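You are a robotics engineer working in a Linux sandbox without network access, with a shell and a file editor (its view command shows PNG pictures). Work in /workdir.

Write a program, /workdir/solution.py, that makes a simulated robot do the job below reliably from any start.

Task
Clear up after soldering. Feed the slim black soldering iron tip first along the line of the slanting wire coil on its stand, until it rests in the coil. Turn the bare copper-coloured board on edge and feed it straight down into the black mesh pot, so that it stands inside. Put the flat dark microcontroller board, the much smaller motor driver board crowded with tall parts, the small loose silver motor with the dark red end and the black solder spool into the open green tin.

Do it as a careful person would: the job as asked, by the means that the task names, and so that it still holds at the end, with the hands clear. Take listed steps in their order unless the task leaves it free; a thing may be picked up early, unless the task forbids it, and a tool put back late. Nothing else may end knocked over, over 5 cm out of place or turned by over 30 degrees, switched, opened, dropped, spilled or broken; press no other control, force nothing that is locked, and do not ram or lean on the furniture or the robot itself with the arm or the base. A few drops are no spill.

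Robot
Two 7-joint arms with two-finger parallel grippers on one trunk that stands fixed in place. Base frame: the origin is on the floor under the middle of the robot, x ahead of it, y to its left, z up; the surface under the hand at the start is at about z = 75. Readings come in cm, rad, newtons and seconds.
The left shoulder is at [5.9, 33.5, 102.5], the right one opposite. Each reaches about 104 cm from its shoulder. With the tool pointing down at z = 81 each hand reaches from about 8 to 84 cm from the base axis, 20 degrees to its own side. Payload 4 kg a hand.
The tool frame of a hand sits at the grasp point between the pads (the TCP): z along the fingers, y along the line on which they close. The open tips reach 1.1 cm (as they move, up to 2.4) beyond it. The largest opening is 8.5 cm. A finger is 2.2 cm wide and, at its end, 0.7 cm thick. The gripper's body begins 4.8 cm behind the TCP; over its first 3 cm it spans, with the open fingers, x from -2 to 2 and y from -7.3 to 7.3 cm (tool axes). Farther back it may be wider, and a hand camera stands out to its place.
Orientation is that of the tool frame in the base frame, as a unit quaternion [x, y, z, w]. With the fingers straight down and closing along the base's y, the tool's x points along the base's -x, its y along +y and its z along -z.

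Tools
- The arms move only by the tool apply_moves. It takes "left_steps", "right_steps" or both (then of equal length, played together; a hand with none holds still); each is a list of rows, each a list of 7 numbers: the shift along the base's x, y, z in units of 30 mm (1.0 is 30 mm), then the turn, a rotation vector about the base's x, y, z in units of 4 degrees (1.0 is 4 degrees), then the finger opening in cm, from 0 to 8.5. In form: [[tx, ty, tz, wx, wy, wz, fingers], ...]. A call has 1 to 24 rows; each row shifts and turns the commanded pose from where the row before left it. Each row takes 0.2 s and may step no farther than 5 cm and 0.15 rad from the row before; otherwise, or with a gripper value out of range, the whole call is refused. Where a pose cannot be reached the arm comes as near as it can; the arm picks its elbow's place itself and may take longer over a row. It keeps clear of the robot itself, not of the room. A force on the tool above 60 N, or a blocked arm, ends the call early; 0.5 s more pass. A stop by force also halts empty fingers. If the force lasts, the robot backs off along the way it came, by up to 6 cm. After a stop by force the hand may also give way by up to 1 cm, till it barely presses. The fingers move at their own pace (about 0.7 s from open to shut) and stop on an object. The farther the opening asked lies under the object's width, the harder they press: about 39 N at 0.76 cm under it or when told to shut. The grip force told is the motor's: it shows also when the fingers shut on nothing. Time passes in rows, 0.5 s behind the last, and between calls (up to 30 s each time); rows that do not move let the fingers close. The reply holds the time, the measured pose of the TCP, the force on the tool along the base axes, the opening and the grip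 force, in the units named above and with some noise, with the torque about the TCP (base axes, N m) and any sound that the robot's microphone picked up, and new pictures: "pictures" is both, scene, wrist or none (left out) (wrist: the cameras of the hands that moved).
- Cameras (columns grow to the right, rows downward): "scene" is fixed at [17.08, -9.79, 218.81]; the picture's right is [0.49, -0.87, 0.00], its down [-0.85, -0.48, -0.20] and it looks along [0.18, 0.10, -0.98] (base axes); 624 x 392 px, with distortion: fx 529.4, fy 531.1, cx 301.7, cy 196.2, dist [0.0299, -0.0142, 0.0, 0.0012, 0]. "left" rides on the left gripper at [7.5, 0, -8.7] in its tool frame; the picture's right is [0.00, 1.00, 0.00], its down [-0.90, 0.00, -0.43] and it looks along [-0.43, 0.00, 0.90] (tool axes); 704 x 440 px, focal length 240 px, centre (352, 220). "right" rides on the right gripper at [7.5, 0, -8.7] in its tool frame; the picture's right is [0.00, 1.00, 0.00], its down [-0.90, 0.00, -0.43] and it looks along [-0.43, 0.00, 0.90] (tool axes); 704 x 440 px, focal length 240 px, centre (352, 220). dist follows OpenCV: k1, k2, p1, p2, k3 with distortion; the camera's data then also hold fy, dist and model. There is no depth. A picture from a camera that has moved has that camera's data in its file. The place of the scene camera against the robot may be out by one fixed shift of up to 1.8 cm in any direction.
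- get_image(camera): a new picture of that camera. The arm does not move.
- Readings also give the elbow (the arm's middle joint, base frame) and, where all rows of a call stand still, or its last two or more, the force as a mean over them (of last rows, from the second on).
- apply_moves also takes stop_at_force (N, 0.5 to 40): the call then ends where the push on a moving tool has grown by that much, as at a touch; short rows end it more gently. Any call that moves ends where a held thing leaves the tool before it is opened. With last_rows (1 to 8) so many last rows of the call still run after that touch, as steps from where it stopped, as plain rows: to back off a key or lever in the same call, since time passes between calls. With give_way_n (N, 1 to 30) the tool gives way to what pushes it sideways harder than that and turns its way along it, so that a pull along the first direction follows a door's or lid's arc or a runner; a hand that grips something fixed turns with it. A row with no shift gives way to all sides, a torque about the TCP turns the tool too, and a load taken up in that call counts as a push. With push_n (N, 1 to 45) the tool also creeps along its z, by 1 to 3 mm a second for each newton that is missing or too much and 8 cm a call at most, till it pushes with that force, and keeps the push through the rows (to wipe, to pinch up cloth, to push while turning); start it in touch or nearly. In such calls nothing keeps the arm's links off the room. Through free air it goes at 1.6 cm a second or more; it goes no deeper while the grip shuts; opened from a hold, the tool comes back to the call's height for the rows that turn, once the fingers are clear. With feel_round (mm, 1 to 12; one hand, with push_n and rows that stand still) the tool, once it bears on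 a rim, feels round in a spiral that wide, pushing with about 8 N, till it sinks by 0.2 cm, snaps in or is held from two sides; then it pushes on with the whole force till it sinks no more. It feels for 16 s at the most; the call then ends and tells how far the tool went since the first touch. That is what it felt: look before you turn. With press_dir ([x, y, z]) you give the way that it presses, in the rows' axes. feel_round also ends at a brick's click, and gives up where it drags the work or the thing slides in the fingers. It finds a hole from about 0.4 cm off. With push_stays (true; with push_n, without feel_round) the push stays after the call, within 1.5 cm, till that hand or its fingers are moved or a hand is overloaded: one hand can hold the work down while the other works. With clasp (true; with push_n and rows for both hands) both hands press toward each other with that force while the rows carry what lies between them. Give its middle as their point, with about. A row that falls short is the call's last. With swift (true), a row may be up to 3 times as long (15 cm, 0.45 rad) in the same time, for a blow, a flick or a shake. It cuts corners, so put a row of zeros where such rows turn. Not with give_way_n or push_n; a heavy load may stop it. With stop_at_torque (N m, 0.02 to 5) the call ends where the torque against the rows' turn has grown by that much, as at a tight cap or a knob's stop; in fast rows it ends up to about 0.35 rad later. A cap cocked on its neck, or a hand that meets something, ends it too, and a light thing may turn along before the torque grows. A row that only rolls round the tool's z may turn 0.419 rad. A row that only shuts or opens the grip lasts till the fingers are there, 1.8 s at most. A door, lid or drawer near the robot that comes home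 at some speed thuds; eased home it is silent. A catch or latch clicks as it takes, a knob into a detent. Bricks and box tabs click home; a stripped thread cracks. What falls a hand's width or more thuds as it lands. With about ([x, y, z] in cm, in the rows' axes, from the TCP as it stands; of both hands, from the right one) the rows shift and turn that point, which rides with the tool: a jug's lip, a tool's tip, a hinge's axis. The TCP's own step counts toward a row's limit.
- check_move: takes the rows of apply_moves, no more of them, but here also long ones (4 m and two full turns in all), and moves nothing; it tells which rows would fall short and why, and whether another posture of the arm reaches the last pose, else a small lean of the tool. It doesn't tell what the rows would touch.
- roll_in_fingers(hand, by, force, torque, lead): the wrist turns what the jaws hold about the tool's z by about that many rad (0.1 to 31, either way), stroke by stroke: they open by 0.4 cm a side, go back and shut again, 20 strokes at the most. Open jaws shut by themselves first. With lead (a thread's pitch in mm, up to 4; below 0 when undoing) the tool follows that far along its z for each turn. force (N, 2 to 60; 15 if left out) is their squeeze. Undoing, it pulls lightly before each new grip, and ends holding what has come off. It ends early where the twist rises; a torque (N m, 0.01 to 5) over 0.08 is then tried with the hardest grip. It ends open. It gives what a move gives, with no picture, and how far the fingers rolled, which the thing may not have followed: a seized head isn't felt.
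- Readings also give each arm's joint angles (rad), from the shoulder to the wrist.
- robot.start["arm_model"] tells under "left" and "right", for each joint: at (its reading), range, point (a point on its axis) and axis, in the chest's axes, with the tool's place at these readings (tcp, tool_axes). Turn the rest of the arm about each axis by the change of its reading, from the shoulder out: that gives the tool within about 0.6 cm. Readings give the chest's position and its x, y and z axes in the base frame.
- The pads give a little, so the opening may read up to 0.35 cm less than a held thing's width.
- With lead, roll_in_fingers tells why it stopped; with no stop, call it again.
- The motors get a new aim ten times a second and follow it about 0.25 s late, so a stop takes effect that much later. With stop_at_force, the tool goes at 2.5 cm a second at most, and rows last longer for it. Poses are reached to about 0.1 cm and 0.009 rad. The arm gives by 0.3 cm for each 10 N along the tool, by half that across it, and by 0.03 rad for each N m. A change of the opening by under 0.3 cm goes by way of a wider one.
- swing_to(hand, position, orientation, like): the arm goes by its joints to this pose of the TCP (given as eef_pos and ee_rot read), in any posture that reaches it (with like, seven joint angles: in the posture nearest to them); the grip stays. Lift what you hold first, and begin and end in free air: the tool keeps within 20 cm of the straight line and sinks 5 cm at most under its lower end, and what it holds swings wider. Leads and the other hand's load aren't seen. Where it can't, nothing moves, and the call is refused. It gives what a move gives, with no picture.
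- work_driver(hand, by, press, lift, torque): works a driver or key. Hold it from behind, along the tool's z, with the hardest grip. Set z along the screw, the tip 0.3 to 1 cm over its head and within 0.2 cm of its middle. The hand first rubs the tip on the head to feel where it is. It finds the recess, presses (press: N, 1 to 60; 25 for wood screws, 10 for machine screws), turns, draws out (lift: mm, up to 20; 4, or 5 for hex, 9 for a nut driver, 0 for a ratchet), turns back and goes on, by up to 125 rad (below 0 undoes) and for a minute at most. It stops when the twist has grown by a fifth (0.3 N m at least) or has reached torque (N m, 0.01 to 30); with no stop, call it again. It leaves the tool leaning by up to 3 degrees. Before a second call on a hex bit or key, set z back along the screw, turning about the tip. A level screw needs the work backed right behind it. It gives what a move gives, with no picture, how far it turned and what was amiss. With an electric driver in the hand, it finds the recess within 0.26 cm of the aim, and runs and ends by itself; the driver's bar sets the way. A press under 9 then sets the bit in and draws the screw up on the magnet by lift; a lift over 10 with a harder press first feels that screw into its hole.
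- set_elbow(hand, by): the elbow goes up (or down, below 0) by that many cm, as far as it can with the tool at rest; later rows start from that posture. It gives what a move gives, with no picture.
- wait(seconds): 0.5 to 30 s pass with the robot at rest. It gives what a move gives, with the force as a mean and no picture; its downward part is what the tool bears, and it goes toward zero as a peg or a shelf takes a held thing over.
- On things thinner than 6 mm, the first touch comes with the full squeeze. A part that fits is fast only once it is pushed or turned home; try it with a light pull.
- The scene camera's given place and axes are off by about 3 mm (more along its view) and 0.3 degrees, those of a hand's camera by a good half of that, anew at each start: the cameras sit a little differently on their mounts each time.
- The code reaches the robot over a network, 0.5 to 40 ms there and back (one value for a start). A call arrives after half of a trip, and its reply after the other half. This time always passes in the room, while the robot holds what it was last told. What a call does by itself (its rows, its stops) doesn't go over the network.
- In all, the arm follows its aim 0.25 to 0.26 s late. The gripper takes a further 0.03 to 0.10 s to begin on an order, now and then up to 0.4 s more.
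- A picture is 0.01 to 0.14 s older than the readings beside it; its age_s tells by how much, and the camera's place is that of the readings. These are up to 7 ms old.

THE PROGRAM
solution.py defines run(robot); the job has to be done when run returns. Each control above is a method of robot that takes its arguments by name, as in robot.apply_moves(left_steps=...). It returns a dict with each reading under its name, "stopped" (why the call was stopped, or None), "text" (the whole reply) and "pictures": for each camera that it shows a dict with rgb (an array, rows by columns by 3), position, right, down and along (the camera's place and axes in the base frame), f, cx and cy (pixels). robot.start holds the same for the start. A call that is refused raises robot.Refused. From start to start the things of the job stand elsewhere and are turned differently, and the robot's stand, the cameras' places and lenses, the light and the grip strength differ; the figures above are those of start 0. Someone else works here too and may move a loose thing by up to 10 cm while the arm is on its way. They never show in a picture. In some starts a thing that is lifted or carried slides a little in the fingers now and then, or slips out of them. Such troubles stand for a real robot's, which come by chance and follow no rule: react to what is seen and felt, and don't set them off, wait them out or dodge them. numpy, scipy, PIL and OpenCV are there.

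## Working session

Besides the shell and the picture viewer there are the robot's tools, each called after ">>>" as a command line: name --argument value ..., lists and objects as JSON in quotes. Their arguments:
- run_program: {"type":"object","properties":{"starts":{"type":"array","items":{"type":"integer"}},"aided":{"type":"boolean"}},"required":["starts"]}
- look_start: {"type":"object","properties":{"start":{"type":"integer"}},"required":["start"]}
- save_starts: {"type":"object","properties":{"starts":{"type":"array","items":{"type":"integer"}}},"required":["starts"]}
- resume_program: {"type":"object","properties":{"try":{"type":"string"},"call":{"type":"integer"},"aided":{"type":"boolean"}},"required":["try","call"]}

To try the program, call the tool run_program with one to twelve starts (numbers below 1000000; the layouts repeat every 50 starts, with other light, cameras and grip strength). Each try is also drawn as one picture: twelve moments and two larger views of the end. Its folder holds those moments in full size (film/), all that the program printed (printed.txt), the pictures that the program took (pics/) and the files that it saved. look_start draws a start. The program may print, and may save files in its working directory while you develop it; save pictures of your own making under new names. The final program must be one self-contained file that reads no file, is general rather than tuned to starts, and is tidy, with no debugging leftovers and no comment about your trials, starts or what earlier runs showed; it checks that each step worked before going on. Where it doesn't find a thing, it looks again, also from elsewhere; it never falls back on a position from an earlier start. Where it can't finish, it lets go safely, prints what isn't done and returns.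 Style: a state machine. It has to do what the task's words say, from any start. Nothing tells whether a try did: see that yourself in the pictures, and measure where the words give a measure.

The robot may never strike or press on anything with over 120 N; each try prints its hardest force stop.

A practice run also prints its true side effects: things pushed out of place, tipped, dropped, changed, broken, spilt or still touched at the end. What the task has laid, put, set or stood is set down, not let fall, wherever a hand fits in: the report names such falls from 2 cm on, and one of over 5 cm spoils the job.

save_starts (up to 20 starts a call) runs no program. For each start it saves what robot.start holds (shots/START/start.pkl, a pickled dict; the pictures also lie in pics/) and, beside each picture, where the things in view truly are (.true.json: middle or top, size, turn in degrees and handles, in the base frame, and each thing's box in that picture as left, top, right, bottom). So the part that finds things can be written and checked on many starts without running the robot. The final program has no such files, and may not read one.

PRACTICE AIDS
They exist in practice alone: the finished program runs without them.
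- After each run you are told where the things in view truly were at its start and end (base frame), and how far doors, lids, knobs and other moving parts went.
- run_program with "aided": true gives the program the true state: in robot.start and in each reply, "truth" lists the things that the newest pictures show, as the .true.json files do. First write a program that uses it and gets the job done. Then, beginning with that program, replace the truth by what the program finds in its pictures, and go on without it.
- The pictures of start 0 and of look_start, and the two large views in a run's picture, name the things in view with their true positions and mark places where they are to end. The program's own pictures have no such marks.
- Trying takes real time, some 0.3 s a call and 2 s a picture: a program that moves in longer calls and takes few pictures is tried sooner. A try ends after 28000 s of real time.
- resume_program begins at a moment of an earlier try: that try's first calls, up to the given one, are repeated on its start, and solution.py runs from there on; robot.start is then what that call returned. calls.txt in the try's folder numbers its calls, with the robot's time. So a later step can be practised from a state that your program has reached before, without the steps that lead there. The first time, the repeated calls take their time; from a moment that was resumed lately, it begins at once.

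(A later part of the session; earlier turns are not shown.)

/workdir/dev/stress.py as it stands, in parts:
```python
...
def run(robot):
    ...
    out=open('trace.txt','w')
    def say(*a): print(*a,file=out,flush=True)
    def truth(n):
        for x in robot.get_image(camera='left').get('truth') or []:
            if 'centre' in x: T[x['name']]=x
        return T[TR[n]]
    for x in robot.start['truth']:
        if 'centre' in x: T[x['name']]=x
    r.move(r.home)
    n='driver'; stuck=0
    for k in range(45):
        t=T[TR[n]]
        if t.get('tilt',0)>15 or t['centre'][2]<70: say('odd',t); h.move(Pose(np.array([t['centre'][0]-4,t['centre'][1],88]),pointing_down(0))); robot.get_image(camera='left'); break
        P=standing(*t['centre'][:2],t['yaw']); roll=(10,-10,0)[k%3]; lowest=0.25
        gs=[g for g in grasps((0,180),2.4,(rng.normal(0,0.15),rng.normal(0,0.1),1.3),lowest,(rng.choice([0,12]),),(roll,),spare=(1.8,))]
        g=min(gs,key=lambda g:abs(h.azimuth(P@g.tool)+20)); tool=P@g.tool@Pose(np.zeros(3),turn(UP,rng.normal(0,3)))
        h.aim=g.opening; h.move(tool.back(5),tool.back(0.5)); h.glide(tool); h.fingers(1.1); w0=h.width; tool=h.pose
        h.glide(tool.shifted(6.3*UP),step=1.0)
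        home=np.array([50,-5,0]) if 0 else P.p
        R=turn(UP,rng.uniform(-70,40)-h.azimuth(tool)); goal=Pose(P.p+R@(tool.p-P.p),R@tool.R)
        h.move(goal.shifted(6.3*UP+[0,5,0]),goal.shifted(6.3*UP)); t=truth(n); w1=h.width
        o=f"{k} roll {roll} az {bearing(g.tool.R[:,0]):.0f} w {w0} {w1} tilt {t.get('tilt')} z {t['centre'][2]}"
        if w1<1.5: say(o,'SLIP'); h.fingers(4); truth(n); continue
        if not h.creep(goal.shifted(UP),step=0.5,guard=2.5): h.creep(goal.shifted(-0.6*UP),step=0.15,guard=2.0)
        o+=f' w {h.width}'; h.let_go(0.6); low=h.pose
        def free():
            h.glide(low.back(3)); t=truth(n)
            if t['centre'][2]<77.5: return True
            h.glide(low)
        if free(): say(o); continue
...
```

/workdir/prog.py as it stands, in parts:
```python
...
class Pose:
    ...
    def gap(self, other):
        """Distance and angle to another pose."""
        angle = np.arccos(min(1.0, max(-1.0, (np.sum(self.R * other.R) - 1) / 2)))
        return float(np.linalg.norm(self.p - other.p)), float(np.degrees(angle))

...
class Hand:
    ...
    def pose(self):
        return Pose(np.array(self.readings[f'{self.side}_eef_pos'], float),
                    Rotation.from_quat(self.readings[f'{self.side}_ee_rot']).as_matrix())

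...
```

>>> run_program --starts '[32,82,132]' --aided true

```text
start 32: the program crashed; ended at 23 s after 8 calls; force stops 0; side effects: none; picture: runs/029_start32/film.png
truly, at the start (base frame, cm): cordless soldering iron middle [38.8, -3.8, 75.6], turned -90.0 degrees; iron stand coil top [57.0, -1.0, 76.2], turned -90.0 degrees; copper perfboard middle [38.6, -35.7, 75.1], turned -93.0 degrees; pen pot top [52.4, -31.1, 75.4], turned 79.0 degrees; microcontroller board middle [50.9, -12.1, 75.7], turned 133.0 degrees; battery tin top [45.4, 34.3, 75.4], turned 140.0 degrees; motor driver board middle [44.4, 8.4, 76.4], turned 27.0 degrees; small brushed motor middle [37.7, 20.4, 76.2], turned -71.0 degrees; solder spool middle [52.2, 52.1, 76.7], turned -98.0 degrees; battery tin middle [45.4, 34.3, 77.5], turned 140.0 degrees; pen pot middle [52.4, -31.1, 79.9], turned 79.0 degrees; iron stand middle [57.0, -3.0, 78.2], turned -90.0 degrees; round data plug middle [74.2, 13.2, 77.1], turned -14.0 degrees; front right motor middle [84.1, 38.4, 94.8], turned to -0.0 degrees (shut 0.0, open 360.0); pitch stick middle [82.8, 17.5, 82.2], turned to 0.0 degrees (shut 0.0, open 24.0); data cable middle [67.6, -11.2, 75.3]
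truly, at the end (base frame, cm): cordless soldering iron middle [38.8, -3.8, 75.6], turned -90.0 degrees; iron stand coil top [57.0, -1.0, 76.2], turned -90.0 degrees; copper perfboard middle [38.6, -35.7, 75.1], turned -93.0 degrees; pen pot top [52.4, -31.1, 75.4], turned 79.0 degrees; microcontroller board middle [50.9, -12.1, 75.7], turned 133.0 degrees; battery tin top [45.4, 34.3, 75.4], turned 140.0 degrees; motor driver board middle [44.1, 0.8, 76.4], turned -157.0 degrees; small brushed motor middle [37.7, 20.4, 76.2], turned -71.0 degrees; solder spool middle [52.2, 52.1, 76.7], turned -98.0 degrees; iron stand middle [57.0, -3.0, 78.2], turned -90.0 degrees; battery tin middle [45.4, 34.3, 77.5], turned 140.0 degrees; round data plug middle [74.2, 13.2, 77.1], turned -14.0 degrees; data cable middle [67.6, -11.2, 75.3]; pen pot middle [52.4, -31.1, 79.9], turned 79.0 degrees; usb plug middle [72.3, -6.2, 75.4], turned 17.0 degrees; pitch stick middle [82.8, 17.5, 82.2], turned to 0.0 degrees (shut 0.0, open 24.0)
truly, parts that move: front right motor turns from 0 (shut) to 360 (open) degrees: -0 at the start, -0 to -0 on the way, -0 at the end; pitch stick turns from 0 (shut) to 24 (open) degrees: 0 at the start, 0 to 0 on the way, 0 at the end; roll gimbal turns from 0 (shut) to 24 (open) degrees: -0 at the start, -0 to -0 on the way, -0 at the end
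Traceback (most recent call last):
  File "solution.py", line 2034, in run
    h.move(goal.shifted(6.3*UP+[0,5,0]),goal.shifted(6.3*UP)); t=truth(n); w1=h.width
    ~~~~~~^^^^^^^^^^^^^^^^^^^^^^^^^^^^^^^^^^^^^^^^^^^^^^^^^^^
  File "solution.py", line 981, in move
    raise Trouble(f'the {self.side} arm fell short')
<run_path>.Trouble: the left arm fell short

start 82: the program ran to its end; ended at 788 s after 506 calls; force stops 0; side effects: driver board is still touched; picture: runs/029_start82/film.png
truly, at the start (base frame, cm): cordless soldering iron middle [38.8, -3.8, 75.6], turned -90.0 degrees; iron stand coil top [57.0, -1.0, 76.2], turned -90.0 degrees; copper perfboard middle [38.6, -35.7, 75.1], turned -93.0 degrees; pen pot top [52.4, -31.1, 75.4], turned 79.0 degrees; microcontroller board middle [50.9, -12.1, 75.7], turned 133.0 degrees; battery tin top [45.4, 34.3, 75.4], turned 140.0 degrees; motor driver board middle [44.4, 8.4, 76.4], turned 27.0 degrees; small brushed motor middle [37.7, 20.4, 76.2], turned -71.0 degrees; solder spool middle [52.2, 52.1, 76.7], turned -98.0 degrees; pen pot middle [52.4, -31.1, 79.9], turned 79.0 degrees; battery tin middle [45.4, 34.3, 77.5], turned 140.0 degrees; transmitter power switch middle [74.6, 18.9, 81.0], slid to 0.0 (shut 0.0, open 0.8); iron stand middle [57.0, -3.0, 78.2], turned -90.0 degrees; data cable middle [67.6, -11.2, 75.3]; earphone splitter middle [66.6, 37.4, 75.3], turned 165.0 degrees; round data plug middle [74.2, 13.2, 77.1], turned -14.0 degrees
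truly, at the end (base frame, cm): cordless soldering iron middle [46.6, -3.6, 75.6], turned -78.0 degrees; iron stand coil top [57.0, -1.0, 76.2], turned -90.0 degrees; copper perfboard middle [38.6, -35.7, 75.1], turned -93.0 degrees; pen pot top [52.4, -31.1, 75.4], turned 79.0 degrees; microcontroller board middle [50.9, -12.1, 75.7], turned 133.0 degrees; battery tin top [45.4, 34.3, 75.4], turned 140.0 degrees; motor driver board middle [45.6, 0.8, 76.7], turned -47.0 degrees; small brushed motor middle [37.7, 20.4, 76.2], turned -71.0 degrees; iron power switch middle [43.6, -3.4, 75.3], slid to -0.0 (shut 0.0, open 0.6); iron stand middle [57.0, -3.0, 78.2], turned -90.0 degrees; data cable middle [67.6, -11.2, 75.3]; usb plug middle [72.3, -6.2, 75.4], turned 17.0 degrees; round data plug middle [74.2, 13.2, 77.1], turned -14.0 degrees; pen pot middle [52.4, -31.1, 79.9], turned 79.0 degrees; battery tin middle [45.4, 34.3, 77.5], turned 140.0 degrees; roll gimbal middle [82.8, 17.5, 79.8], turned to -0.0 degrees (shut 0.0, open 24.0)
truly, parts that move: transmitter power switch slides from 0 (shut) to 8 (open) mm: 0 at the start, 0 to 0 on the way, 0 at the end; iron power switch slides from 0 (shut) to 6 (open) mm: 0 at the start, 0 to 0 on the way, -0 at the end; roll gimbal turns from 0 (shut) to 24 (open) degrees: -0 at the start, -0 to -0 on the way, -0 at the end
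stuck 1 of 44

start 132: the program crashed; ended at 17 s after 4 calls; force stops 0; side effects: none; picture: runs/029_start132/film.png
truly, at the start (base frame, cm): cordless soldering iron middle [38.8, -3.8, 75.6], turned -90.0 degrees; iron stand coil top [57.0, -1.0, 76.2], turned -90.0 degrees; copper perfboard middle [38.6, -35.7, 75.1], turned -93.0 degrees; pen pot top [52.4, -31.1, 75.4], turned 79.0 degrees; microcontroller board middle [50.9, -12.1, 75.7], turned 133.0 degrees; battery tin top [45.4, 34.3, 75.4], turned 140.0 degrees; motor driver board middle [44.4, 8.4, 76.4], turned 27.0 degrees; small brushed motor middle [37.7, 20.4, 76.2], turned -71.0 degrees; solder spool middle [52.2, 52.1, 76.7], turned -98.0 degrees; battery tin middle [45.4, 34.3, 77.5], turned 140.0 degrees; pen pot middle [52.4, -31.1, 79.9], turned 79.0 degrees; iron stand middle [57.0, -3.0, 78.2], turned -90.0 degrees; clockwise propeller middle [84.1, 38.4, 98.0], turned -90.0 degrees; anticlockwise propeller middle [63.9, 63.5, 98.0], turned -90.0 degrees; front left motor middle [63.9, 63.5, 94.8], turned to 0.0 degrees (shut 0.0, open 360.0); round data plug middle [74.2, 13.2, 77.1], turned -14.0 degrees
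truly, at the end (base frame, cm): cordless soldering iron middle [38.8, -3.8, 75.6], turned -90.0 degrees; iron stand coil top [57.0, -1.0, 76.2], turned -90.0 degrees; copper perfboard middle [38.6, -35.7, 75.1], turned -93.0 degrees; pen pot top [52.4, -31.1, 75.4], turned 79.0 degrees; microcontroller board middle [50.9, -12.1, 75.7], turned 133.0 degrees; battery tin top [45.4, 34.3, 75.4], turned 140.0 degrees; motor driver board middle [44.4, 8.4, 76.4], turned 27.0 degrees; small brushed motor middle [37.7, 20.4, 76.2], turned -71.0 degrees; solder spool middle [52.2, 52.1, 76.7], turned -98.0 degrees; iron stand middle [57.0, -3.0, 78.2], turned -90.0 degrees; battery tin middle [45.4, 34.3, 77.5], turned 140.0 degrees; round data plug middle [74.2, 13.2, 77.1], turned -14.0 degrees; data cable middle [67.6, -11.2, 75.3]; pen pot middle [52.4, -31.1, 79.9], turned 79.0 degrees; usb plug middle [72.3, -6.2, 75.4], turned 17.0 degrees; earphone splitter middle [66.6, 37.4, 75.3], turned 165.0 degrees
truly, parts that move: front left motor turns from 0 (shut) to 360 (open) degrees: 0 at the start, 0 to 0 on the way, 0 at the end; pitch stick turns from 0 (shut) to 24 (open) degrees: 0 at the start, 0 to 0 on the way, 0 at the end
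Traceback (most recent call last):
  File "solution.py", line 2030, in run
    h.aim=g.opening; h.move(tool.back(5),tool.back(0.5)); h.glide(tool); h.fingers(1.1); w0=h.width; tool=h.pose
                     ~~~~~~^^^^^^^^^^^^^^^^^^^^^^^^^^^^^
  File "solution.py", line 981, in move
    raise Trouble(f'the {self.side} arm fell short')
<run_path>.Trouble: the left arm fell short
```

```bash
cd /workdir; cat runs/029_start82/trace.txt | cut -c1-200; cat runs/029_start132/calls.txt; cat runs/029_start32/calls.txt;  ls runs/029_start132/pics | head
```

```text
0 roll 10 az 0 w 2.01 1.98 tilt 10 z 82.8 w 1.98
1 roll -10 az 0 w 2.03 2.03 tilt 8 z 82.9 w 2.03
2 roll 0 az 0 w 1.98 1.98 tilt 3 z 82.8 w 1.98
3 roll 10 az 0 w 1.92 1.92 tilt 6 z 82.8 w 1.92
4 roll -10 az 0 w 2.07 2.07 tilt 2 z 82.7 w 2.07
5 roll 0 az 0 w 2.0 2.0 tilt 0 z 82.6 w 2.0
6 roll 10 az 0 w 2.05 2.05 tilt 11 z 82.7 w 2.05
7 roll -10 az 0 w 2.03 2.0 tilt 4 z 82.5 w 2.0
8 roll 0 az 0 w 2.0 2.0 tilt 2 z 82.7 w 2.0
9 roll 10 az 0 w 2.03 1.99 tilt 12 z 82.9 w 1.99
10 roll -10 az 0 w 1.9 1.92 tilt 2 z 82.6 w 1.92
11 roll 0 az 0 w 2.04 2.03 tilt 2 z 82.7 w 1.99
12 roll 10 az 0 w 2.08 2.08 tilt 12 z 83.0 w 2.08
13 roll -10 az 0 w 2.08 2.01 tilt 6 z 82.6 w 2.01
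14 roll 0 az 0 w 1.95 1.95 tilt 3 z 82.7 w 1.95
15 roll 10 az 0 w 2.15 2.15 tilt 7 z 82.7 w 2.1
16 roll -10 az 0 w 2.09 2.06 tilt 5 z 82.6 w 2.06
17 roll 0 az 0 w 1.94 1.94 tilt 2 z 82.9 w 1.94
18 roll 10 az 0 w 2.01 2.01 tilt 5 z 82.7 w 2.01
19 roll -10 az 0 w 2.06 2.0 tilt 6 z 82.6 w 2.0
20 roll 0 az 0 w 2.0 2.0 tilt 1 z 82.7 w 2.0
21 roll 10 az 0 w 2.1 2.1 tilt 8 z 82.7 w 2.09
22 roll -10 az 0 w 2.06 2.0 tilt 8 z 82.6 w 2.0
23 roll 0 az 0 w 2.09 2.09 tilt 2 z 82.7 w 2.09
24 roll 10 az 0 w 2.03 2.03 tilt 13 z 82.8 w 2.03
25 roll -10 az 0 w 2.09 2.09 tilt 1 z 82.7 w 2.09
26 roll 0 az 0 w 1.92 1.92 tilt 1 z 82.7 w 1.92
27 roll 10 az 0 w 2.04 2.04 tilt 12 z 83.0 w 2.04
28 roll -10 az 0 w 2.08 2.08 tilt 1 z 82.6 w 2.08
29 roll 0 az 0 w 2.06 2.06 tilt 3 z 82.6 w 2.06
30 roll 10 az 0 w 1.98 1.98 tilt 6 z 82.6 w 1.98
31 roll -10 az 0 w 2.03 2.04 tilt 5 z 82.8 w 2.04
32 roll 0 az 0 w 2.01 2.01 tilt 1 z 82.8 w 2.01
33 roll 10 az 0 w 2.12 2.12 tilt 7 z 82.8 w 2.06
34 roll -10 az 0 w 2.06 2.02 tilt 3 z 82.6 w 2.02
35 roll 0 az 0 w 2.02 2.02 tilt 2 z 82.8 w 2.02
36 roll 10 az 0 w 2.09 2.01 tilt 13 z 82.8 w 2.01
37 roll -10 az 0 w 2.01 2.01 tilt 7 z 82.7 w 2.01
38 roll 0 az 0 w 2.01 2.01 tilt 2 z 82.7 w 2.01
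39 roll 10 az 0 w 1.99 1.99 tilt 6 z 82.7 w 1.99
40 roll -10 az 0 w 2.05 2.0 tilt 9 z 82.9 w 2.0
41 roll 0 az 0 w 2.02 2.02 tilt 4 z 82.6 w 2.02
42 roll 10 az 0 w 2.0 2.0 tilt 7 z 82.9 w 1.96
43 roll -10 az 0 w 2.06 2.06 tilt 1 z 82.6 w 2.06 STUCK {'name': 'motor driver board', 'centre': [45.6, 1.8, 79.4], 'size': [4.4, 2.4, 2.7], 'yaw': -47.0, 'tilt': 1, 'foot_top_z': [78.0, 80.8]}
   still stuck
1 5.4 s apply_moves
2 7.9 s apply_moves
3 13.2 s apply_moves
4 16.5 s apply_moves
1 5.4 s apply_moves
2 7.9 s apply_moves
3 13.2 s apply_moves
4 17.8 s apply_moves
5 18.5 s apply_moves
6 20.0 s apply_moves
7 22.5 s apply_moves
8 23.2 s apply_moves
000_left.json
000_left.png
000_right.json
000_right.png
000_scene.json
000_scene.png
```

```bash
cd /workdir; ls runs/029_start82/pics | tail -16; python3 - <<'EOF'
import cv2,glob,numpy as np
fs=sorted(glob.glob('runs/029_start82/pics/*left.png'))[-8:]
ims=[cv2.resize((255*(cv2.imread(f)[200:340,282:422]/255.)**0.6).astype(np.uint8),None,fx=2.5,fy=2.5,interpolation=cv2.INTER_CUBIC) for f in fs]
cv2.imwrite('v/pp.png',np.vstack([np.hstack(ims[:4]),np.hstack(ims[4:])]))
EOF
```

```text
524_left.json
524_left.png
530_left.json
530_left.png
536_left.json
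536_left.png
541_left.json
541_left.png
545_left.json
545_left.png
549_left.json
549_left.png
553_left.json
553_left.png
558_left.json
558_left.png
```

View /workdir/v/pp.png

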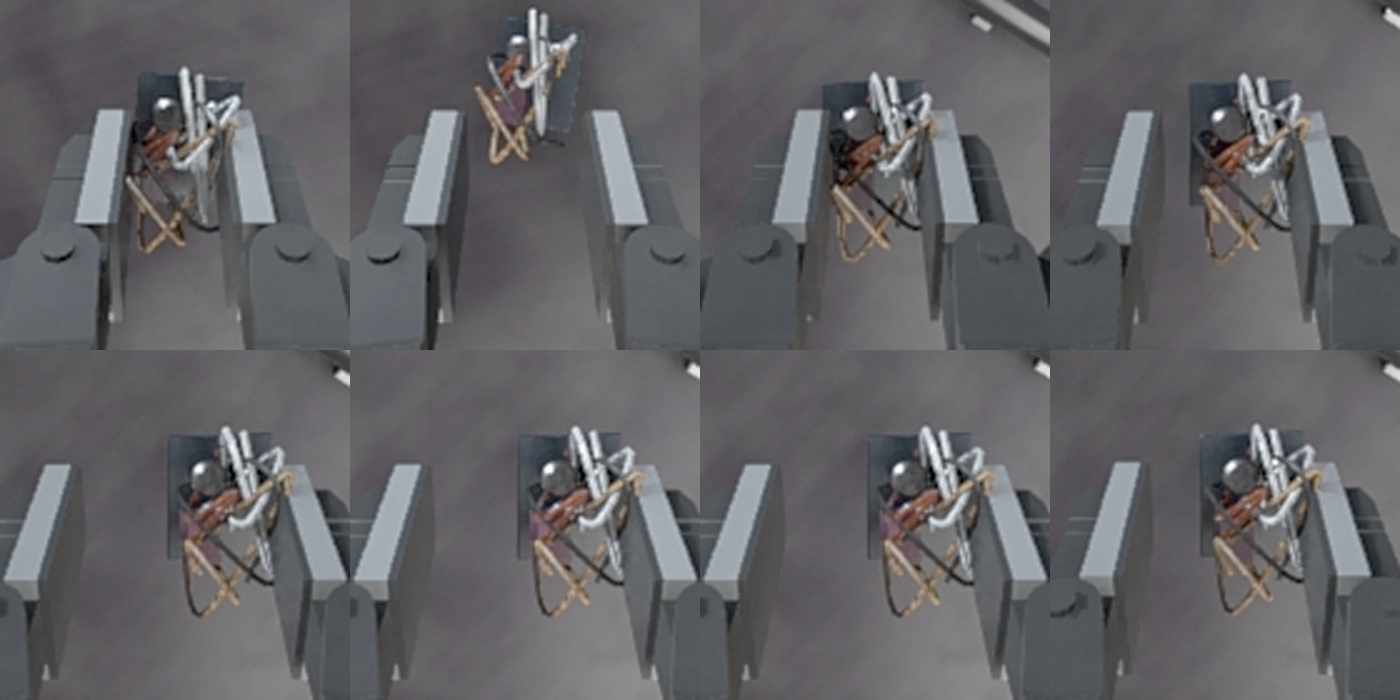

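```bash
cd /workdir; python3 - <<'EOF'
s=open('dev/stress.py').read()
s=s.replace("(rng.normal(0,0.15),rng.normal(0,0.1),1.3)","(off+rng.normal(0,0.1),rng.normal(0,0.1),1.3)").replace("lowest=0.25","lowest=0.25; off=(0.6,-0.6)[k%2]").replace('f"{k} roll','f"{k} off {off} roll').replace('range(45)','range(36)')
s=s.replace("    r.move(r.home)\n","""    r.move(r.home)
    mv=h.move
    def move(*w):
        try: mv(*w)
        except Trouble:
            say('SHORT',h.pose.gap(w[-1]),w[-1].p,h.readings['text'][:900]); mv(w[-1])
    h.move=move
""")
open('dev/stress.py','w').write(s)
EOF
cat prog.py dev/stress.py > solution.py
```

```text
(no output)
```

>>> run_program --starts '[32,132]' --aided true

```text
start 32: the program ran to its end; ended at 63 s after 35 calls; force stops 0; side effects: motor driver board was let fall 3 cm into its place; picture: runs/030_start32/film.png
truly, at the start (base frame, cm): cordless soldering iron middle [38.8, -3.8, 75.6], turned -90.0 degrees; iron stand coil top [57.0, -1.0, 76.2], turned -90.0 degrees; copper perfboard middle [38.6, -35.7, 75.1], turned -93.0 degrees; pen pot top [52.4, -31.1, 75.4], turned 79.0 degrees; microcontroller board middle [50.9, -12.1, 75.7], turned 133.0 degrees; battery tin top [45.4, 34.3, 75.4], turned 140.0 degrees; motor driver board middle [44.4, 8.4, 76.4], turned 27.0 degrees; small brushed motor middle [37.7, 20.4, 76.2], turned -71.0 degrees; solder spool middle [52.2, 52.1, 76.7], turned -98.0 degrees; battery tin middle [45.4, 34.3, 77.5], turned 140.0 degrees; pen pot middle [52.4, -31.1, 79.9], turned 79.0 degrees; iron stand middle [57.0, -3.0, 78.2], turned -90.0 degrees; round data plug middle [74.2, 13.2, 77.1], turned -14.0 degrees; front right motor middle [84.1,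 38.4, 94.8], turned to -0.0 degrees (shut 0.0, open 360.0); pitch stick middle [82.8, 17.5, 82.2], turned to 0.0 degrees (shut 0.0, open 24.0); data cable middle [67.6, -11.2, 75.3]
truly, at the end (base frame, cm): cordless soldering iron middle [38.8, -3.8, 75.6], turned -90.0 degrees; iron stand coil top [57.0, -1.0, 76.2], turned -90.0 degrees; copper perfboard middle [38.6, -35.7, 75.1], turned -93.0 degrees; pen pot top [52.4, -31.1, 75.4], turned 79.0 degrees; microcontroller board middle [50.9, -12.1, 75.7], turned 133.0 degrees; battery tin top [45.4, 34.3, 75.4], turned 140.0 degrees; motor driver board middle [46.9, 6.2, 76.2], turned 50.0 degrees; small brushed motor middle [37.7, 20.4, 76.2], turned -71.0 degrees; iron stand middle [57.0, -3.0, 78.2], turned -90.0 degrees; battery tin middle [45.4, 34.3, 77.5], turned 140.0 degrees; pen pot middle [52.4, -31.1, 79.9], turned 79.0 degrees; data cable middle [67.6, -11.2, 75.3]; usb plug middle [72.3, -6.2, 75.4], turned 17.0 degrees; earphone splitter middle [66.6, 37.4, 75.3], turned 165.0 degrees; pitch stick middle [82.8, 17.5, 82.2], turned to 0.0 degrees (shut 0.0, open 24.0); bench brush middle [70.0, -41.0, 76.4], turned -80.0 degrees
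truly, parts that move: front right motor turns from 0 (shut) to 360 (open) degrees: -0 at the start, -0 to -0 on the way, -0 at the end; pitch stick turns from 0 (shut) to 24 (open) degrees: 0 at the start, 0 to 0 on the way, 0 at the end; roll gimbal turns from 0 (shut) to 24 (open) degrees: -0 at the start, -0 to -0 on the way, -0 at the end; iron power switch slides from 0 (shut) to 6 (open) mm: 0 at the start, 0 to 0 on the way, 0 at the end
stuck 0 of 4

start 132: the program crashed; ended at 75 s after 40 calls; force stops 0; side effects: none; picture: runs/030_start132/film.png
truly, at the start (base frame, cm): cordless soldering iron middle [38.8, -3.8, 75.6], turned -90.0 degrees; iron stand coil top [57.0, -1.0, 76.2], turned -90.0 degrees; copper perfboard middle [38.6, -35.7, 75.1], turned -93.0 degrees; pen pot top [52.4, -31.1, 75.4], turned 79.0 degrees; microcontroller board middle [50.9, -12.1, 75.7], turned 133.0 degrees; battery tin top [45.4, 34.3, 75.4], turned 140.0 degrees; motor driver board middle [44.4, 8.4, 76.4], turned 27.0 degrees; small brushed motor middle [37.7, 20.4, 76.2], turned -71.0 degrees; solder spool middle [52.2, 52.1, 76.7], turned -98.0 degrees; battery tin middle [45.4, 34.3, 77.5], turned 140.0 degrees; pen pot middle [52.4, -31.1, 79.9], turned 79.0 degrees; iron stand middle [57.0, -3.0, 78.2], turned -90.0 degrees; clockwise propeller middle [84.1, 38.4, 98.0], turned -90.0 degrees; anticlockwise propeller middle [63.9, 63.5, 98.0], turned -90.0 degrees; front left motor middle [63.9, 63.5, 94.8], turned to 0.0 degrees (shut 0.0, open 360.0); round data plug middle [74.2, 13.2, 77.1], turned -14.0 degrees
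truly, at the end (base frame, cm): cordless soldering iron middle [38.8, -3.8, 75.6], turned -90.0 degrees; iron stand coil top [57.0, -1.0, 76.2], turned -90.0 degrees; copper perfboard middle [38.6, -35.7, 75.1], turned -93.0 degrees; pen pot top [52.4, -31.1, 75.4], turned 79.0 degrees; microcontroller board middle [50.9, -12.1, 75.7], turned 133.0 degrees; battery tin top [45.4, 34.3, 75.4], turned 140.0 degrees; motor driver board middle [44.3, 8.4, 76.4], turned 28.0 degrees; small brushed motor middle [37.7, 20.4, 76.2], turned -71.0 degrees; solder spool middle [52.2, 52.1, 76.7], turned -98.0 degrees; iron stand middle [57.0, -3.0, 78.2], turned -90.0 degrees; battery tin middle [45.4, 34.3, 77.5], turned 140.0 degrees; round data plug middle [74.2, 13.2, 77.1], turned -14.0 degrees; data cable middle [67.6, -11.2, 75.3]; pen pot middle [52.4, -31.1, 79.9], turned 79.0 degrees; usb plug middle [72.3, -6.2, 75.4], turned 17.0 degrees; pitch stick middle [82.8, 17.5, 82.2], turned to 0.0 degrees (shut 0.0, open 24.0)
truly, parts that move: front left motor turns from 0 (shut) to 360 (open) degrees: 0 at the start, 0 to 0 on the way, 0 at the end; pitch stick turns from 0 (shut) to 24 (open) degrees: 0 at the start, 0 to 0 on the way, 0 at the end; roll gimbal turns from 0 (shut) to 24 (open) degrees: -0 at the start, -0 to -0 on the way, -0 at the end; iron power switch slides from 0 (shut) to 6 (open) mm: 0 at the start, 0 to 0 on the way, 0 at the end
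Traceback (most recent call last):
  File "solution.py", line 2025, in move
    try: mv(*w)
         ~~^^^^
  File "solution.py", line 981, in move
    raise Trouble(f'the {self.side} arm fell short')
<run_path>.Trouble: the left arm fell short

During handling of the above exception, another exception occurred:

Traceback (most recent call last):
  File "solution.py", line 2036, in run
    h.aim=g.opening; h.move(tool.back(5),tool.back(0.5)); h.glide(tool); h.fingers(1.1); w0=h.width; tool=h.pose
                     ~~~~~~^^^^^^^^^^^^^^^^^^^^^^^^^^^^^
  File "solution.py", line 2027, in move
    say('SHORT',h.pose.gap(w[-1]),w[-1].p,h.readings['text'][:900]); mv(w[-1])
                                                                     ~~^^^^^^^
  File "solution.py", line 981, in move
    raise Trouble(f'the {self.side} arm fell short')
<run_path>.Trouble: the left arm fell short
```

```bash
cd /workdir; cat runs/030_start32/trace.txt runs/030_start132/trace.txt | cut -c1-300
```

```text
0 off 0.6 roll 10 az 0 w 2.02 2.02 tilt 9 z 82.8 w 2.02
1 off -0.6 roll -10 az 0 w 2.05 2.05 tilt 10 z 82.8 w 2.02
2 off 0.6 roll 0 az 0 w 2.07 1.09 tilt 90 z 76.2 SLIP
odd {'name': 'motor driver board', 'centre': [46.9, 6.2, 76.2], 'size': [4.4, 2.4, 2.7], 'yaw': 50.0, 'tilt': 90, 'foot_top_z': [75.0, 77.4]}
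SHORT (4.925656831112582, 5.06369698436677) [45.10705982  8.410052   78.53564119] clock: 16.7
left_eef_pos: [45.66, 8.37, 83.43]
left_ee_rot: [0.971, 0.223, -0.019, -0.08]
left_contact_force: [0.7, -0.4, -0.7]
left_moment: [0.01, -0.02, 0.02]
left_grip_width: 4.21
left_grip_force: 0.1
left_joint angles: [3.058, -1.248, 1.663, 1.606, 1.189, 1.625, -1.941]
left_elbow: [45.52, 34.94, 116.41]
left hand out of reach, approached as far as the arm can: row 15 (row 15: joint 1 at its end (1 is at the shoulder); short by 0.4 cm and 0.035 rad)
right_eef_pos: [39.97, -41.99, 106.02]
right_ee_rot: [1.0, 0.001, -0.001, 0.0]
right_contact_force: [0.4, 0.0, -1.0]
right_moment: [0.04, 0.01, 0.0]
right_grip_width: 8.52
right_grip_force: 0.1
right_joint angles: [-0.49, 0.122, -0.26, 1.688, 0.031, 1.339, 0.227]
right_elbow: [10.16, -35.99, 144.46]
left joints allow a turn about the tool's z of: [5.061, -1.047]
chest position: [-0.01, -0.01, 102.49]
chest axes: [[1.0, 0.0, 0.0], [0.0, 1.
0 off 0.6 roll 10 az 0 w 1.96 1.96 tilt 8 z 82.8 w 1.96
1 off -0.6 roll -10 az 0 w 2.15 2.15 tilt 0 z 82.8 w 2.15
2 off 0.6 roll 0 az 0 w 2.0 2.0 tilt 2 z 82.8 w 2.0
SHORT (2.9766150779952683, 11.661390052590951) [43.45300548  7.5289967  78.6925449 ] clock: 74.7
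left_eef_pos: [43.88, 8.16, 81.57]
left_ee_rot: [0.978, 0.18, 0.094, -0.037]
left_contact_force: [-0.4, 0.4, 0.9]
left_moment: [-0.02, -0.02, 0.01]
left_grip_width: 4.2
left_grip_force: 0.1
left_joint angles: [3.056, -1.285, 1.597, 1.913, 1.45, 1.597, -2.18]
left_elbow: [46.13, 35.22, 115.0]
left hand out of reach, approached as far as the arm can: row 3 (row 3: joint 1 at its end (1 is at the shoulder); short by 0.9 cm and 0.087 rad)
right_eef_pos: [39.97, -41.99, 106.02]
right_ee_rot: [1.0, 0.001, -0.001, 0.0]
right_contact_force: [-0.3, 0.8, -0.2]
right_moment: [0.01, -0.01, -0.04]
right_grip_width: 8.52
right_grip_force: 0.1
right_joint angles: [-0.49, 0.122, -0.258, 1.688, 0.031, 1.339, 0.229]
right_elbow: [10.16, -35.99, 144.46]
left joints allow a turn about the tool's z of: [5.236, -0.873]
chest position: [-0.01, -0.01, 102.49]
chest axes: [[1.0, 0.0, 0.0], [0.0, 1.0,
```

```bash
cd /workdir; ls; wc -l src/*; cat build.sh; ls runs | tail -20; ls tools dev
```

```text
build.sh
dev
pics
prog.py
runs
shots
solution.py
src
start0
tools
v
   114 src/a_head.py
   172 src/b2_shapes.py
   186 src/b_models.py
   383 src/c_vision.py
   159 src/d_arm.py
   322 src/e_world.py
   674 src/f_job.py
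    99 src/z_dev.py
  2109 total
#!/bin/bash
cd /workdir/src
cat a_head.py b_models.py b2_shapes.py c_vision.py d_arm.py e_world.py f_job.py > ../prog.py
if [ "$1" = final ]; then cp ../prog.py ../solution.py; else cat ../prog.py z_dev.py > ../solution.py; fi
cd .. && python3 -c "import solution"
024_start2
025_start2
026_start1
026_start3
026_start4
026_start5
027_start52
027_start57
027_start58
027_start62
027_start72
027_start80
027_start84
027_start87
028_start72
029_start132
029_start32
029_start82
030_start132
030_start32
dev:
base.py
ex1.py
ex2.py
ex3.py
ex4.py
ex5.py
ex6.py
ex7.py
p1.py
quiet.py
src_v1
stress.py
sv_014_start2.pkl
sv_014_start21.pkl
sv_014_start33.pkl
sv_014_start9.pkl
sv_015_start0.pkl
sv_015_start2.pkl
sv_026_start1.pkl
sv_026_start3.pkl
sv_026_start4.pkl
sv_026_start5.pkl
x_coil.py
x_coil2.py

tools:
ba.py
c1.py
c2.py
cal.py
dat.py
e1.py
e2.py
e3.py
ed.py
eye.py
g1.py
g2.py
g3.py
g4.py
g5.py
geo.py
lay.py
lay2.py
mont.py
p1.py
p2.py
p3.py
p4.py
plan.py
pp.py
res.py
show.sh
snap.py
sv.py
sv2.py
t1.py
t2.py
tmp.py
tmp2.py
zoom.py
```

```bash
cd /workdir; cat src/a_head.py src/b2_shapes.py
```

```text
"""Clears the bench after soldering.

The iron is fed into the coil of its stand, the copper board is stood in the mesh pot, and the
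controller, the driver board, the motor and the spool are set into the tin. Everything is found
with the two hand cameras. Lengths are in cm, in the base frame; angles are in degrees unless
a name says otherwise.
"""
import functools
import heapq
import itertools
from dataclasses import dataclass, field, replace

import cv2
import numpy as np
from scipy import ndimage
from scipy.optimize import least_squares, minimize
from scipy.spatial import cKDTree
from scipy.spatial.transform import Rotation

BENCH = 75.0                                    # height of the bench top
WORK_AREA = (28.0, -68.0, 92.0, 68.0)           # x0, y0, x1, y1 of all that the hands can reach
UP = np.array([0.0, 0.0, 1.0])


# ---------------------------------------------------------------- geometry

def unit(v):
    v = np.asarray(v, float)
    return v / np.linalg.norm(v)


def wrap(angle, period=360.0):
    return (angle + period / 2) % period - period / 2


def turn(axis, angle):
    """Rotation matrix for a turn about an axis."""
    return cv2.Rodrigues(unit(axis) * np.radians(angle))[0]


def heading(angle):
    return np.array([np.cos(np.radians(angle)), np.sin(np.radians(angle)), 0.0])


def bearing(v):
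    return float(np.degrees(np.arctan2(v[1], v[0])))


def ramp(x, low, high):
    return np.minimum(np.maximum((x - low) / (high - low), 0), 1)


def cheapest_first(options, surcharge):
    """Yields (cost, option) by rising cost, and works out the dear part of a cost only where it matters.

    The options come as (cost, option), by rising cost; those with no finite cost are left out.
    """
    judged = []
    for count, (cost, option) in enumerate(options):
        while judged and judged[0][0] <= cost:
            yield heapq.heappop(judged)[::2]
        if np.isfinite(cost):
            heapq.heappush(judged, (cost + surcharge(option), count, option))
    yield from (entry[::2] for entry in sorted(judged) if np.isfinite(entry[0]))


def by_cost(options):
    return sorted((option for option in options if np.isfinite(option[0])), key=lambda option: option[0])


@dataclass(frozen=True)
class Pose:
    p: np.ndarray
    R: np.ndarray = field(default_factory=lambda: np.eye(3))

    def __matmul__(self, other):
        return Pose(self.p + self.R @ other.p, self.R @ other.R)

    def inverse(self):
        return Pose(-self.R.T @ self.p, self.R.T)

    def apply(self, points):
        return np.asarray(points, float) @ self.R.T + self.p

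    def local(self, points):
        return (np.asarray(points, float) - self.p) @ self.R

    def shifted(self, by):
        return Pose(self.p + by, self.R)

    def back(self, distance):
        """The pose drawn back along its own z."""
        return self.shifted(-distance * self.R[:, 2])

    def gap(self, other):
        """Distance and angle to another pose."""
        angle = np.arccos(min(1.0, max(-1.0, (np.sum(self.R * other.R) - 1) / 2)))
        return float(np.linalg.norm(self.p - other.p)), float(np.degrees(angle))

    @property
    def yaw(self):
        return bearing(self.R[:, 0])


def standing(x, y, yaw, z=BENCH):
    """Pose of a thing that rests on a level surface."""
    return Pose(np.array([x, y, z], float), turn(UP, yaw))


def pointing_down(azimuth, pitch=0.0, roll=0.0):
    """Tool axes with the camera side toward `azimuth`; a positive pitch tips the fingers that way."""
    level = np.column_stack([heading(azimuth), heading(azimuth - 90), -UP])
    return level @ turn([0, 1, 0], pitch) @ turn([1, 0, 0], roll)


# ---------------------------------------------------------------- shapes and grasps

CAMERA = Pose(np.array([7.5, 0.0, -8.7]), turn([0, 1, 0], -25.5) @ turn(UP, 90))     # in its tool frame
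TIN_FLOOR = POT_FLOOR = BENCH + 0.4
POT_RIM, POT_RADIUS = BENCH + 9.8, 3.72
SHOULDER = np.array([3.5, 0.0, 0.6])            # where the iron's handle ends, in its frame


def tip_reach(opening):
    """How far the finger tips stand out beyond the TCP."""
    return np.sqrt(5.75 ** 2 - (opening / 2 - 0.55) ** 2) - 3.3


@functools.lru_cache(maxsize=256)
def gripper_boxes(opening):
    """Boxes (x0, y0, z0, x1, y1, z1) round the hand, in the tool frame and mirrored in y."""
    pad, tip = opening / 2, tip_reach(opening)
    levels = np.linspace(tip - 4.8, -6.5, 4)
    widths = np.linspace(pad + 3.1, 6.3 + 0.12 * opening, 4)
    return np.array([
        (-1.1, pad, tip - 0.7, 1.1, pad + 0.7, tip),
        (-1.1, pad, tip - 3.0, 1.1, pad + 1.3, tip - 0.7),
        (-1.1, pad, tip - 3.7, 1.1, pad + 1.9, tip - 3.0),
        (-1.8, pad, tip - 4.2, 1.8, pad + 2.3, tip - 3.7),
        (-1.9, pad, tip - 4.8, 1.9, pad + 2.7, tip - 4.2),
        *((-2.0, pad * (1 - k / 3), levels[k], 2.0, widths[k], levels[k - 1]) for k in range(1, 4)),
        (-2.0, 0.0, -9.0, 2.0, widths[-1], -6.5),
        (-3.8, 0.0, -14.0, 3.8, 3.8, -7.8),
        (3.8, 0.0, -11.4, 9.8, 1.9, -8.2),
        (-5.6, 0.0, -11.6, -3.8, 1.8, -8.2),
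        (3.5, 0.0, -16.5, 8.0, 4.5, -14.0),
        (-4.7, 0.0, -37.0, 4.7, 4.7, -14.0)])


def corners(box):
    return np.array(list(itertools.product(*np.reshape(box, (2, 3)).T)))


def bounds(model):
    x, y, z = model.size
    return np.array([-x / 2, -y / 2, 0, x / 2, y / 2, z])


def box_distance(points, boxes):
    """Distance of each point from the nearest of the boxes."""
    squares = 0
    for axis, values in enumerate(np.ascontiguousarray(points.T)):
        squares = squares + np.maximum(np.maximum(boxes[:, [axis]] - values, values - boxes[:, [axis + 3]]), 0) ** 2
    return np.sqrt(squares.min(axis=0))


def finger_points(opening):
    """Points on the edges of the fingers and the front of the gripper, in the tool frame."""
    points = [segment(a, b, 0.4) for box in gripper_boxes(opening)[:9]
              for a, b in itertools.combinations(corners(box), 2) if np.sum(a != b) == 1]
    return np.vstack([np.vstack(points) * (1, side, 1) for side in (1, -1)])


def surface(model):
    """Points on a thing's walls and top, in its own frame."""
    x, y, z = np.array(model.size) * (0.5, 0.5, 1)
    if model.name == 'stand':
        across = np.array([np.cross([0, 1, 0], COIL_AXIS), [0, 1, 0]])
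        coil = [COIL_SEAT + s * COIL_AXIS + circle(0.85, 0.6) @ across for s in np.linspace(-0.5, COIL_LENGTH, 10)]
        plate = np.vstack([segment((*a, 0.3), (*b, 0.3), 0.5) for a, b in outline(x, y)])
        return np.vstack([plate, *coil])
    if model.name == 'propeller':
        hub = [np.column_stack([circle(1.6, 0.5), np.full(20, h)]) for h in np.arange(15.5, z)]
        return np.vstack([*hub, *(segment((-x, side * y / 2, 22.3), (x, side * y / 2, 22.3), 0.5) for side in (1, -1))])
    loops = []
    scales = {'tin': (1, 0.965), 'pot': (1,)}.get(model.name, (1, 0.6, 0.2))
    for scale in scales:
        loop = circle(x, 0.5) if model.round else np.vstack([segment(a, b, 0.45) for a, b in outline(x, y)])
        heights = np.arange(z, 0, -0.9) if scale > 0.9 else [z]
        loops += [np.column_stack([loop * scale, np.full(len(loop), h)]) for h in heights]
    return np.vstack(loops)


@dataclass(frozen=True)
class Grasp:
    tool: Pose                                  # in the thing's frame
    width: float
    opening: float
    cost: float


def grasps(azimuths, width, point, lowest, pitches, rolls=(0,), spare=(1.8, 0.9), cost=0.0):
    """Grasps round a point of a thing that leave the fingers `lowest` above the surface."""
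    for azimuth, pitch, roll, extra in itertools.product(azimuths, pitches, rolls, spare):
        R = pointing_down(azimuth, pitch, roll)
        depth = (point[2] - lowest - 1.1 * abs(R[2, 0]) - (width / 2 + extra / 2 + 0.3) * abs(R[2, 1])) / -R[2, 2]
        tool = Pose(np.array(point) + R[:, 2] * (depth - tip_reach(width)), R)
        lean = abs(pitch - pitches[0]) + max(-pitch - 12, 0) + 1.5 * abs(roll)
        yield Grasp(tool, width, min(width + extra, 8.5), cost + lean / 25 + 0.6 * (spare[0] - extra))


def edge_grasps(azimuths, width, cost=0.0):
    """Grasps of the thin board: the hand leans, so that a corner of each pad bites its edge."""
    for azimuth, pitch in itertools.product(azimuths, (-20, 20)):
        R = pointing_down(azimuth, pitch)
        corner = np.array([-1.1 * np.sign(pitch), 0, tip_reach(width + 0.7)])
        yield Grasp(Pose(-R @ corner, R), width, width + 0.7, cost)


LEANS = (0, 12, -12, 24, -24, 34, -34)
GRASPS = {
    'iron': [*grasps((0,), 1.2, (-0.9, 0, 0.6), 0.08, (10, 0, 18), spare=(1.6, 0.8))],
    'board': [*edge_grasps((90, 270), 5.0), *edge_grasps((0, 180), 6.6, cost=1.5)],
    'controller': [*grasps((90, 270), 5.6, (0, 0.3, 0.7), 0.12, LEANS),
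                   *grasps((0, 180), 6.9, (0, 0, 0.7), 0.12, LEANS, spare=(1.4, 0.9), cost=2.0)],
    'driver': [*grasps((0, 180), 2.4, (0, 0, 1.3), 0.25, LEANS, (0, 10, -10)),
               *grasps((90, 270), 4.4, (0, 0, 1.3), 0.25, LEANS, cost=2.0)],
    'motor': [*grasps((90, 270), 2.4, (0, 0, 1.2), 0.2, LEANS, (0, 10, -10, 20, -20))],
    'spool': [*grasps(range(0, 360, 15), 4.4, (0, 0, 1.2), 0.5, LEANS)]}


@dataclass(frozen=True)
class Load:
    """A thing in a hand."""
    model: Model
    pose: Pose                                  # in the tool frame
    width: float


class Obstacles:
    """Points that the hand has to keep away from, each with a margin of its own."""

    def __init__(self, things, clutter):
        points = [match.pose.apply(SURFACES[match.model]) for match in things]
        self.points = np.vstack([*points, clutter])
        self.margins = np.zeros(len(self.points))
        self.margins[len(self.points) - len(clutter):] = np.where(clutter[:, 2] > BENCH + 12, 2.0, 0.0)

    def room(self, tool, opening, load=None):
        """Free room round the hand and what it holds, up to 3 cm."""
        q = tool.local(self.points)
        near = (abs(q[:, 0] - 1) < 14) & (abs(q[:, 1]) < 11) & (abs(q[:, 2] + 15) < 27)
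        q, margins = q[near], self.margins[near]
        distance = box_distance(np.column_stack([q[:, 0], abs(q[:, 1]), q[:, 2]]), gripper_boxes(round(opening, 1)))
        if load:
            distance = np.minimum(distance, solid_distance(load.model, load.pose.local(q)))
        return float(np.min(distance - margins, initial=3.0))

    def gaps(self, frame, grid, levels):
        """For each level and each cell of a grid in this frame, the distance to all that comes up so far."""
        q = frame.local(self.points)
        cells = np.round((q[:, 1::-1] - grid.origin[::-1]) * grid.per_cm).astype(int)
        inside = np.all((cells >= 0) & (cells < grid.shape), axis=1) & (q[:, 2] < levels[-1] + 4)
        tops = np.full(grid.shape, -9.0, np.float32)
        np.maximum.at(tops, tuple(cells[inside].T), q[inside, 2])
        tops = cv2.morphologyEx(tops, cv2.MORPH_CLOSE, np.ones((int(1.5 * grid.per_cm) | 1,) * 2, np.uint8))
        return np.array([cv2.distanceTransform(np.uint8(tops < z), cv2.DIST_L2, 5) for z in levels]) / grid.per_cm


def solid_distance(model, points):
    """Distance from a thing of points given in its frame."""
    if model.round:
        points = np.column_stack([np.hypot(*points[:, :2].T), np.zeros(len(points)), points[:, 2]])
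    return box_distance(points, bounds(model)[None])


def lowest_point(tool, opening, load=None):
    boxes = gripper_boxes(round(opening, 1))
    up = tool.R[2] * (1, -np.sign(tool.R[2, 1]), 1)
    low = tool.p[2] + np.minimum(boxes[:, :3] * up, boxes[:, 3:] * up).sum(axis=1).min()
    return min(low, (tool @ load.pose).apply(corners(bounds(load.model)))[:, 2].min()) if load else low


SURFACES = {model: surface(model) for model in MODELS}
```

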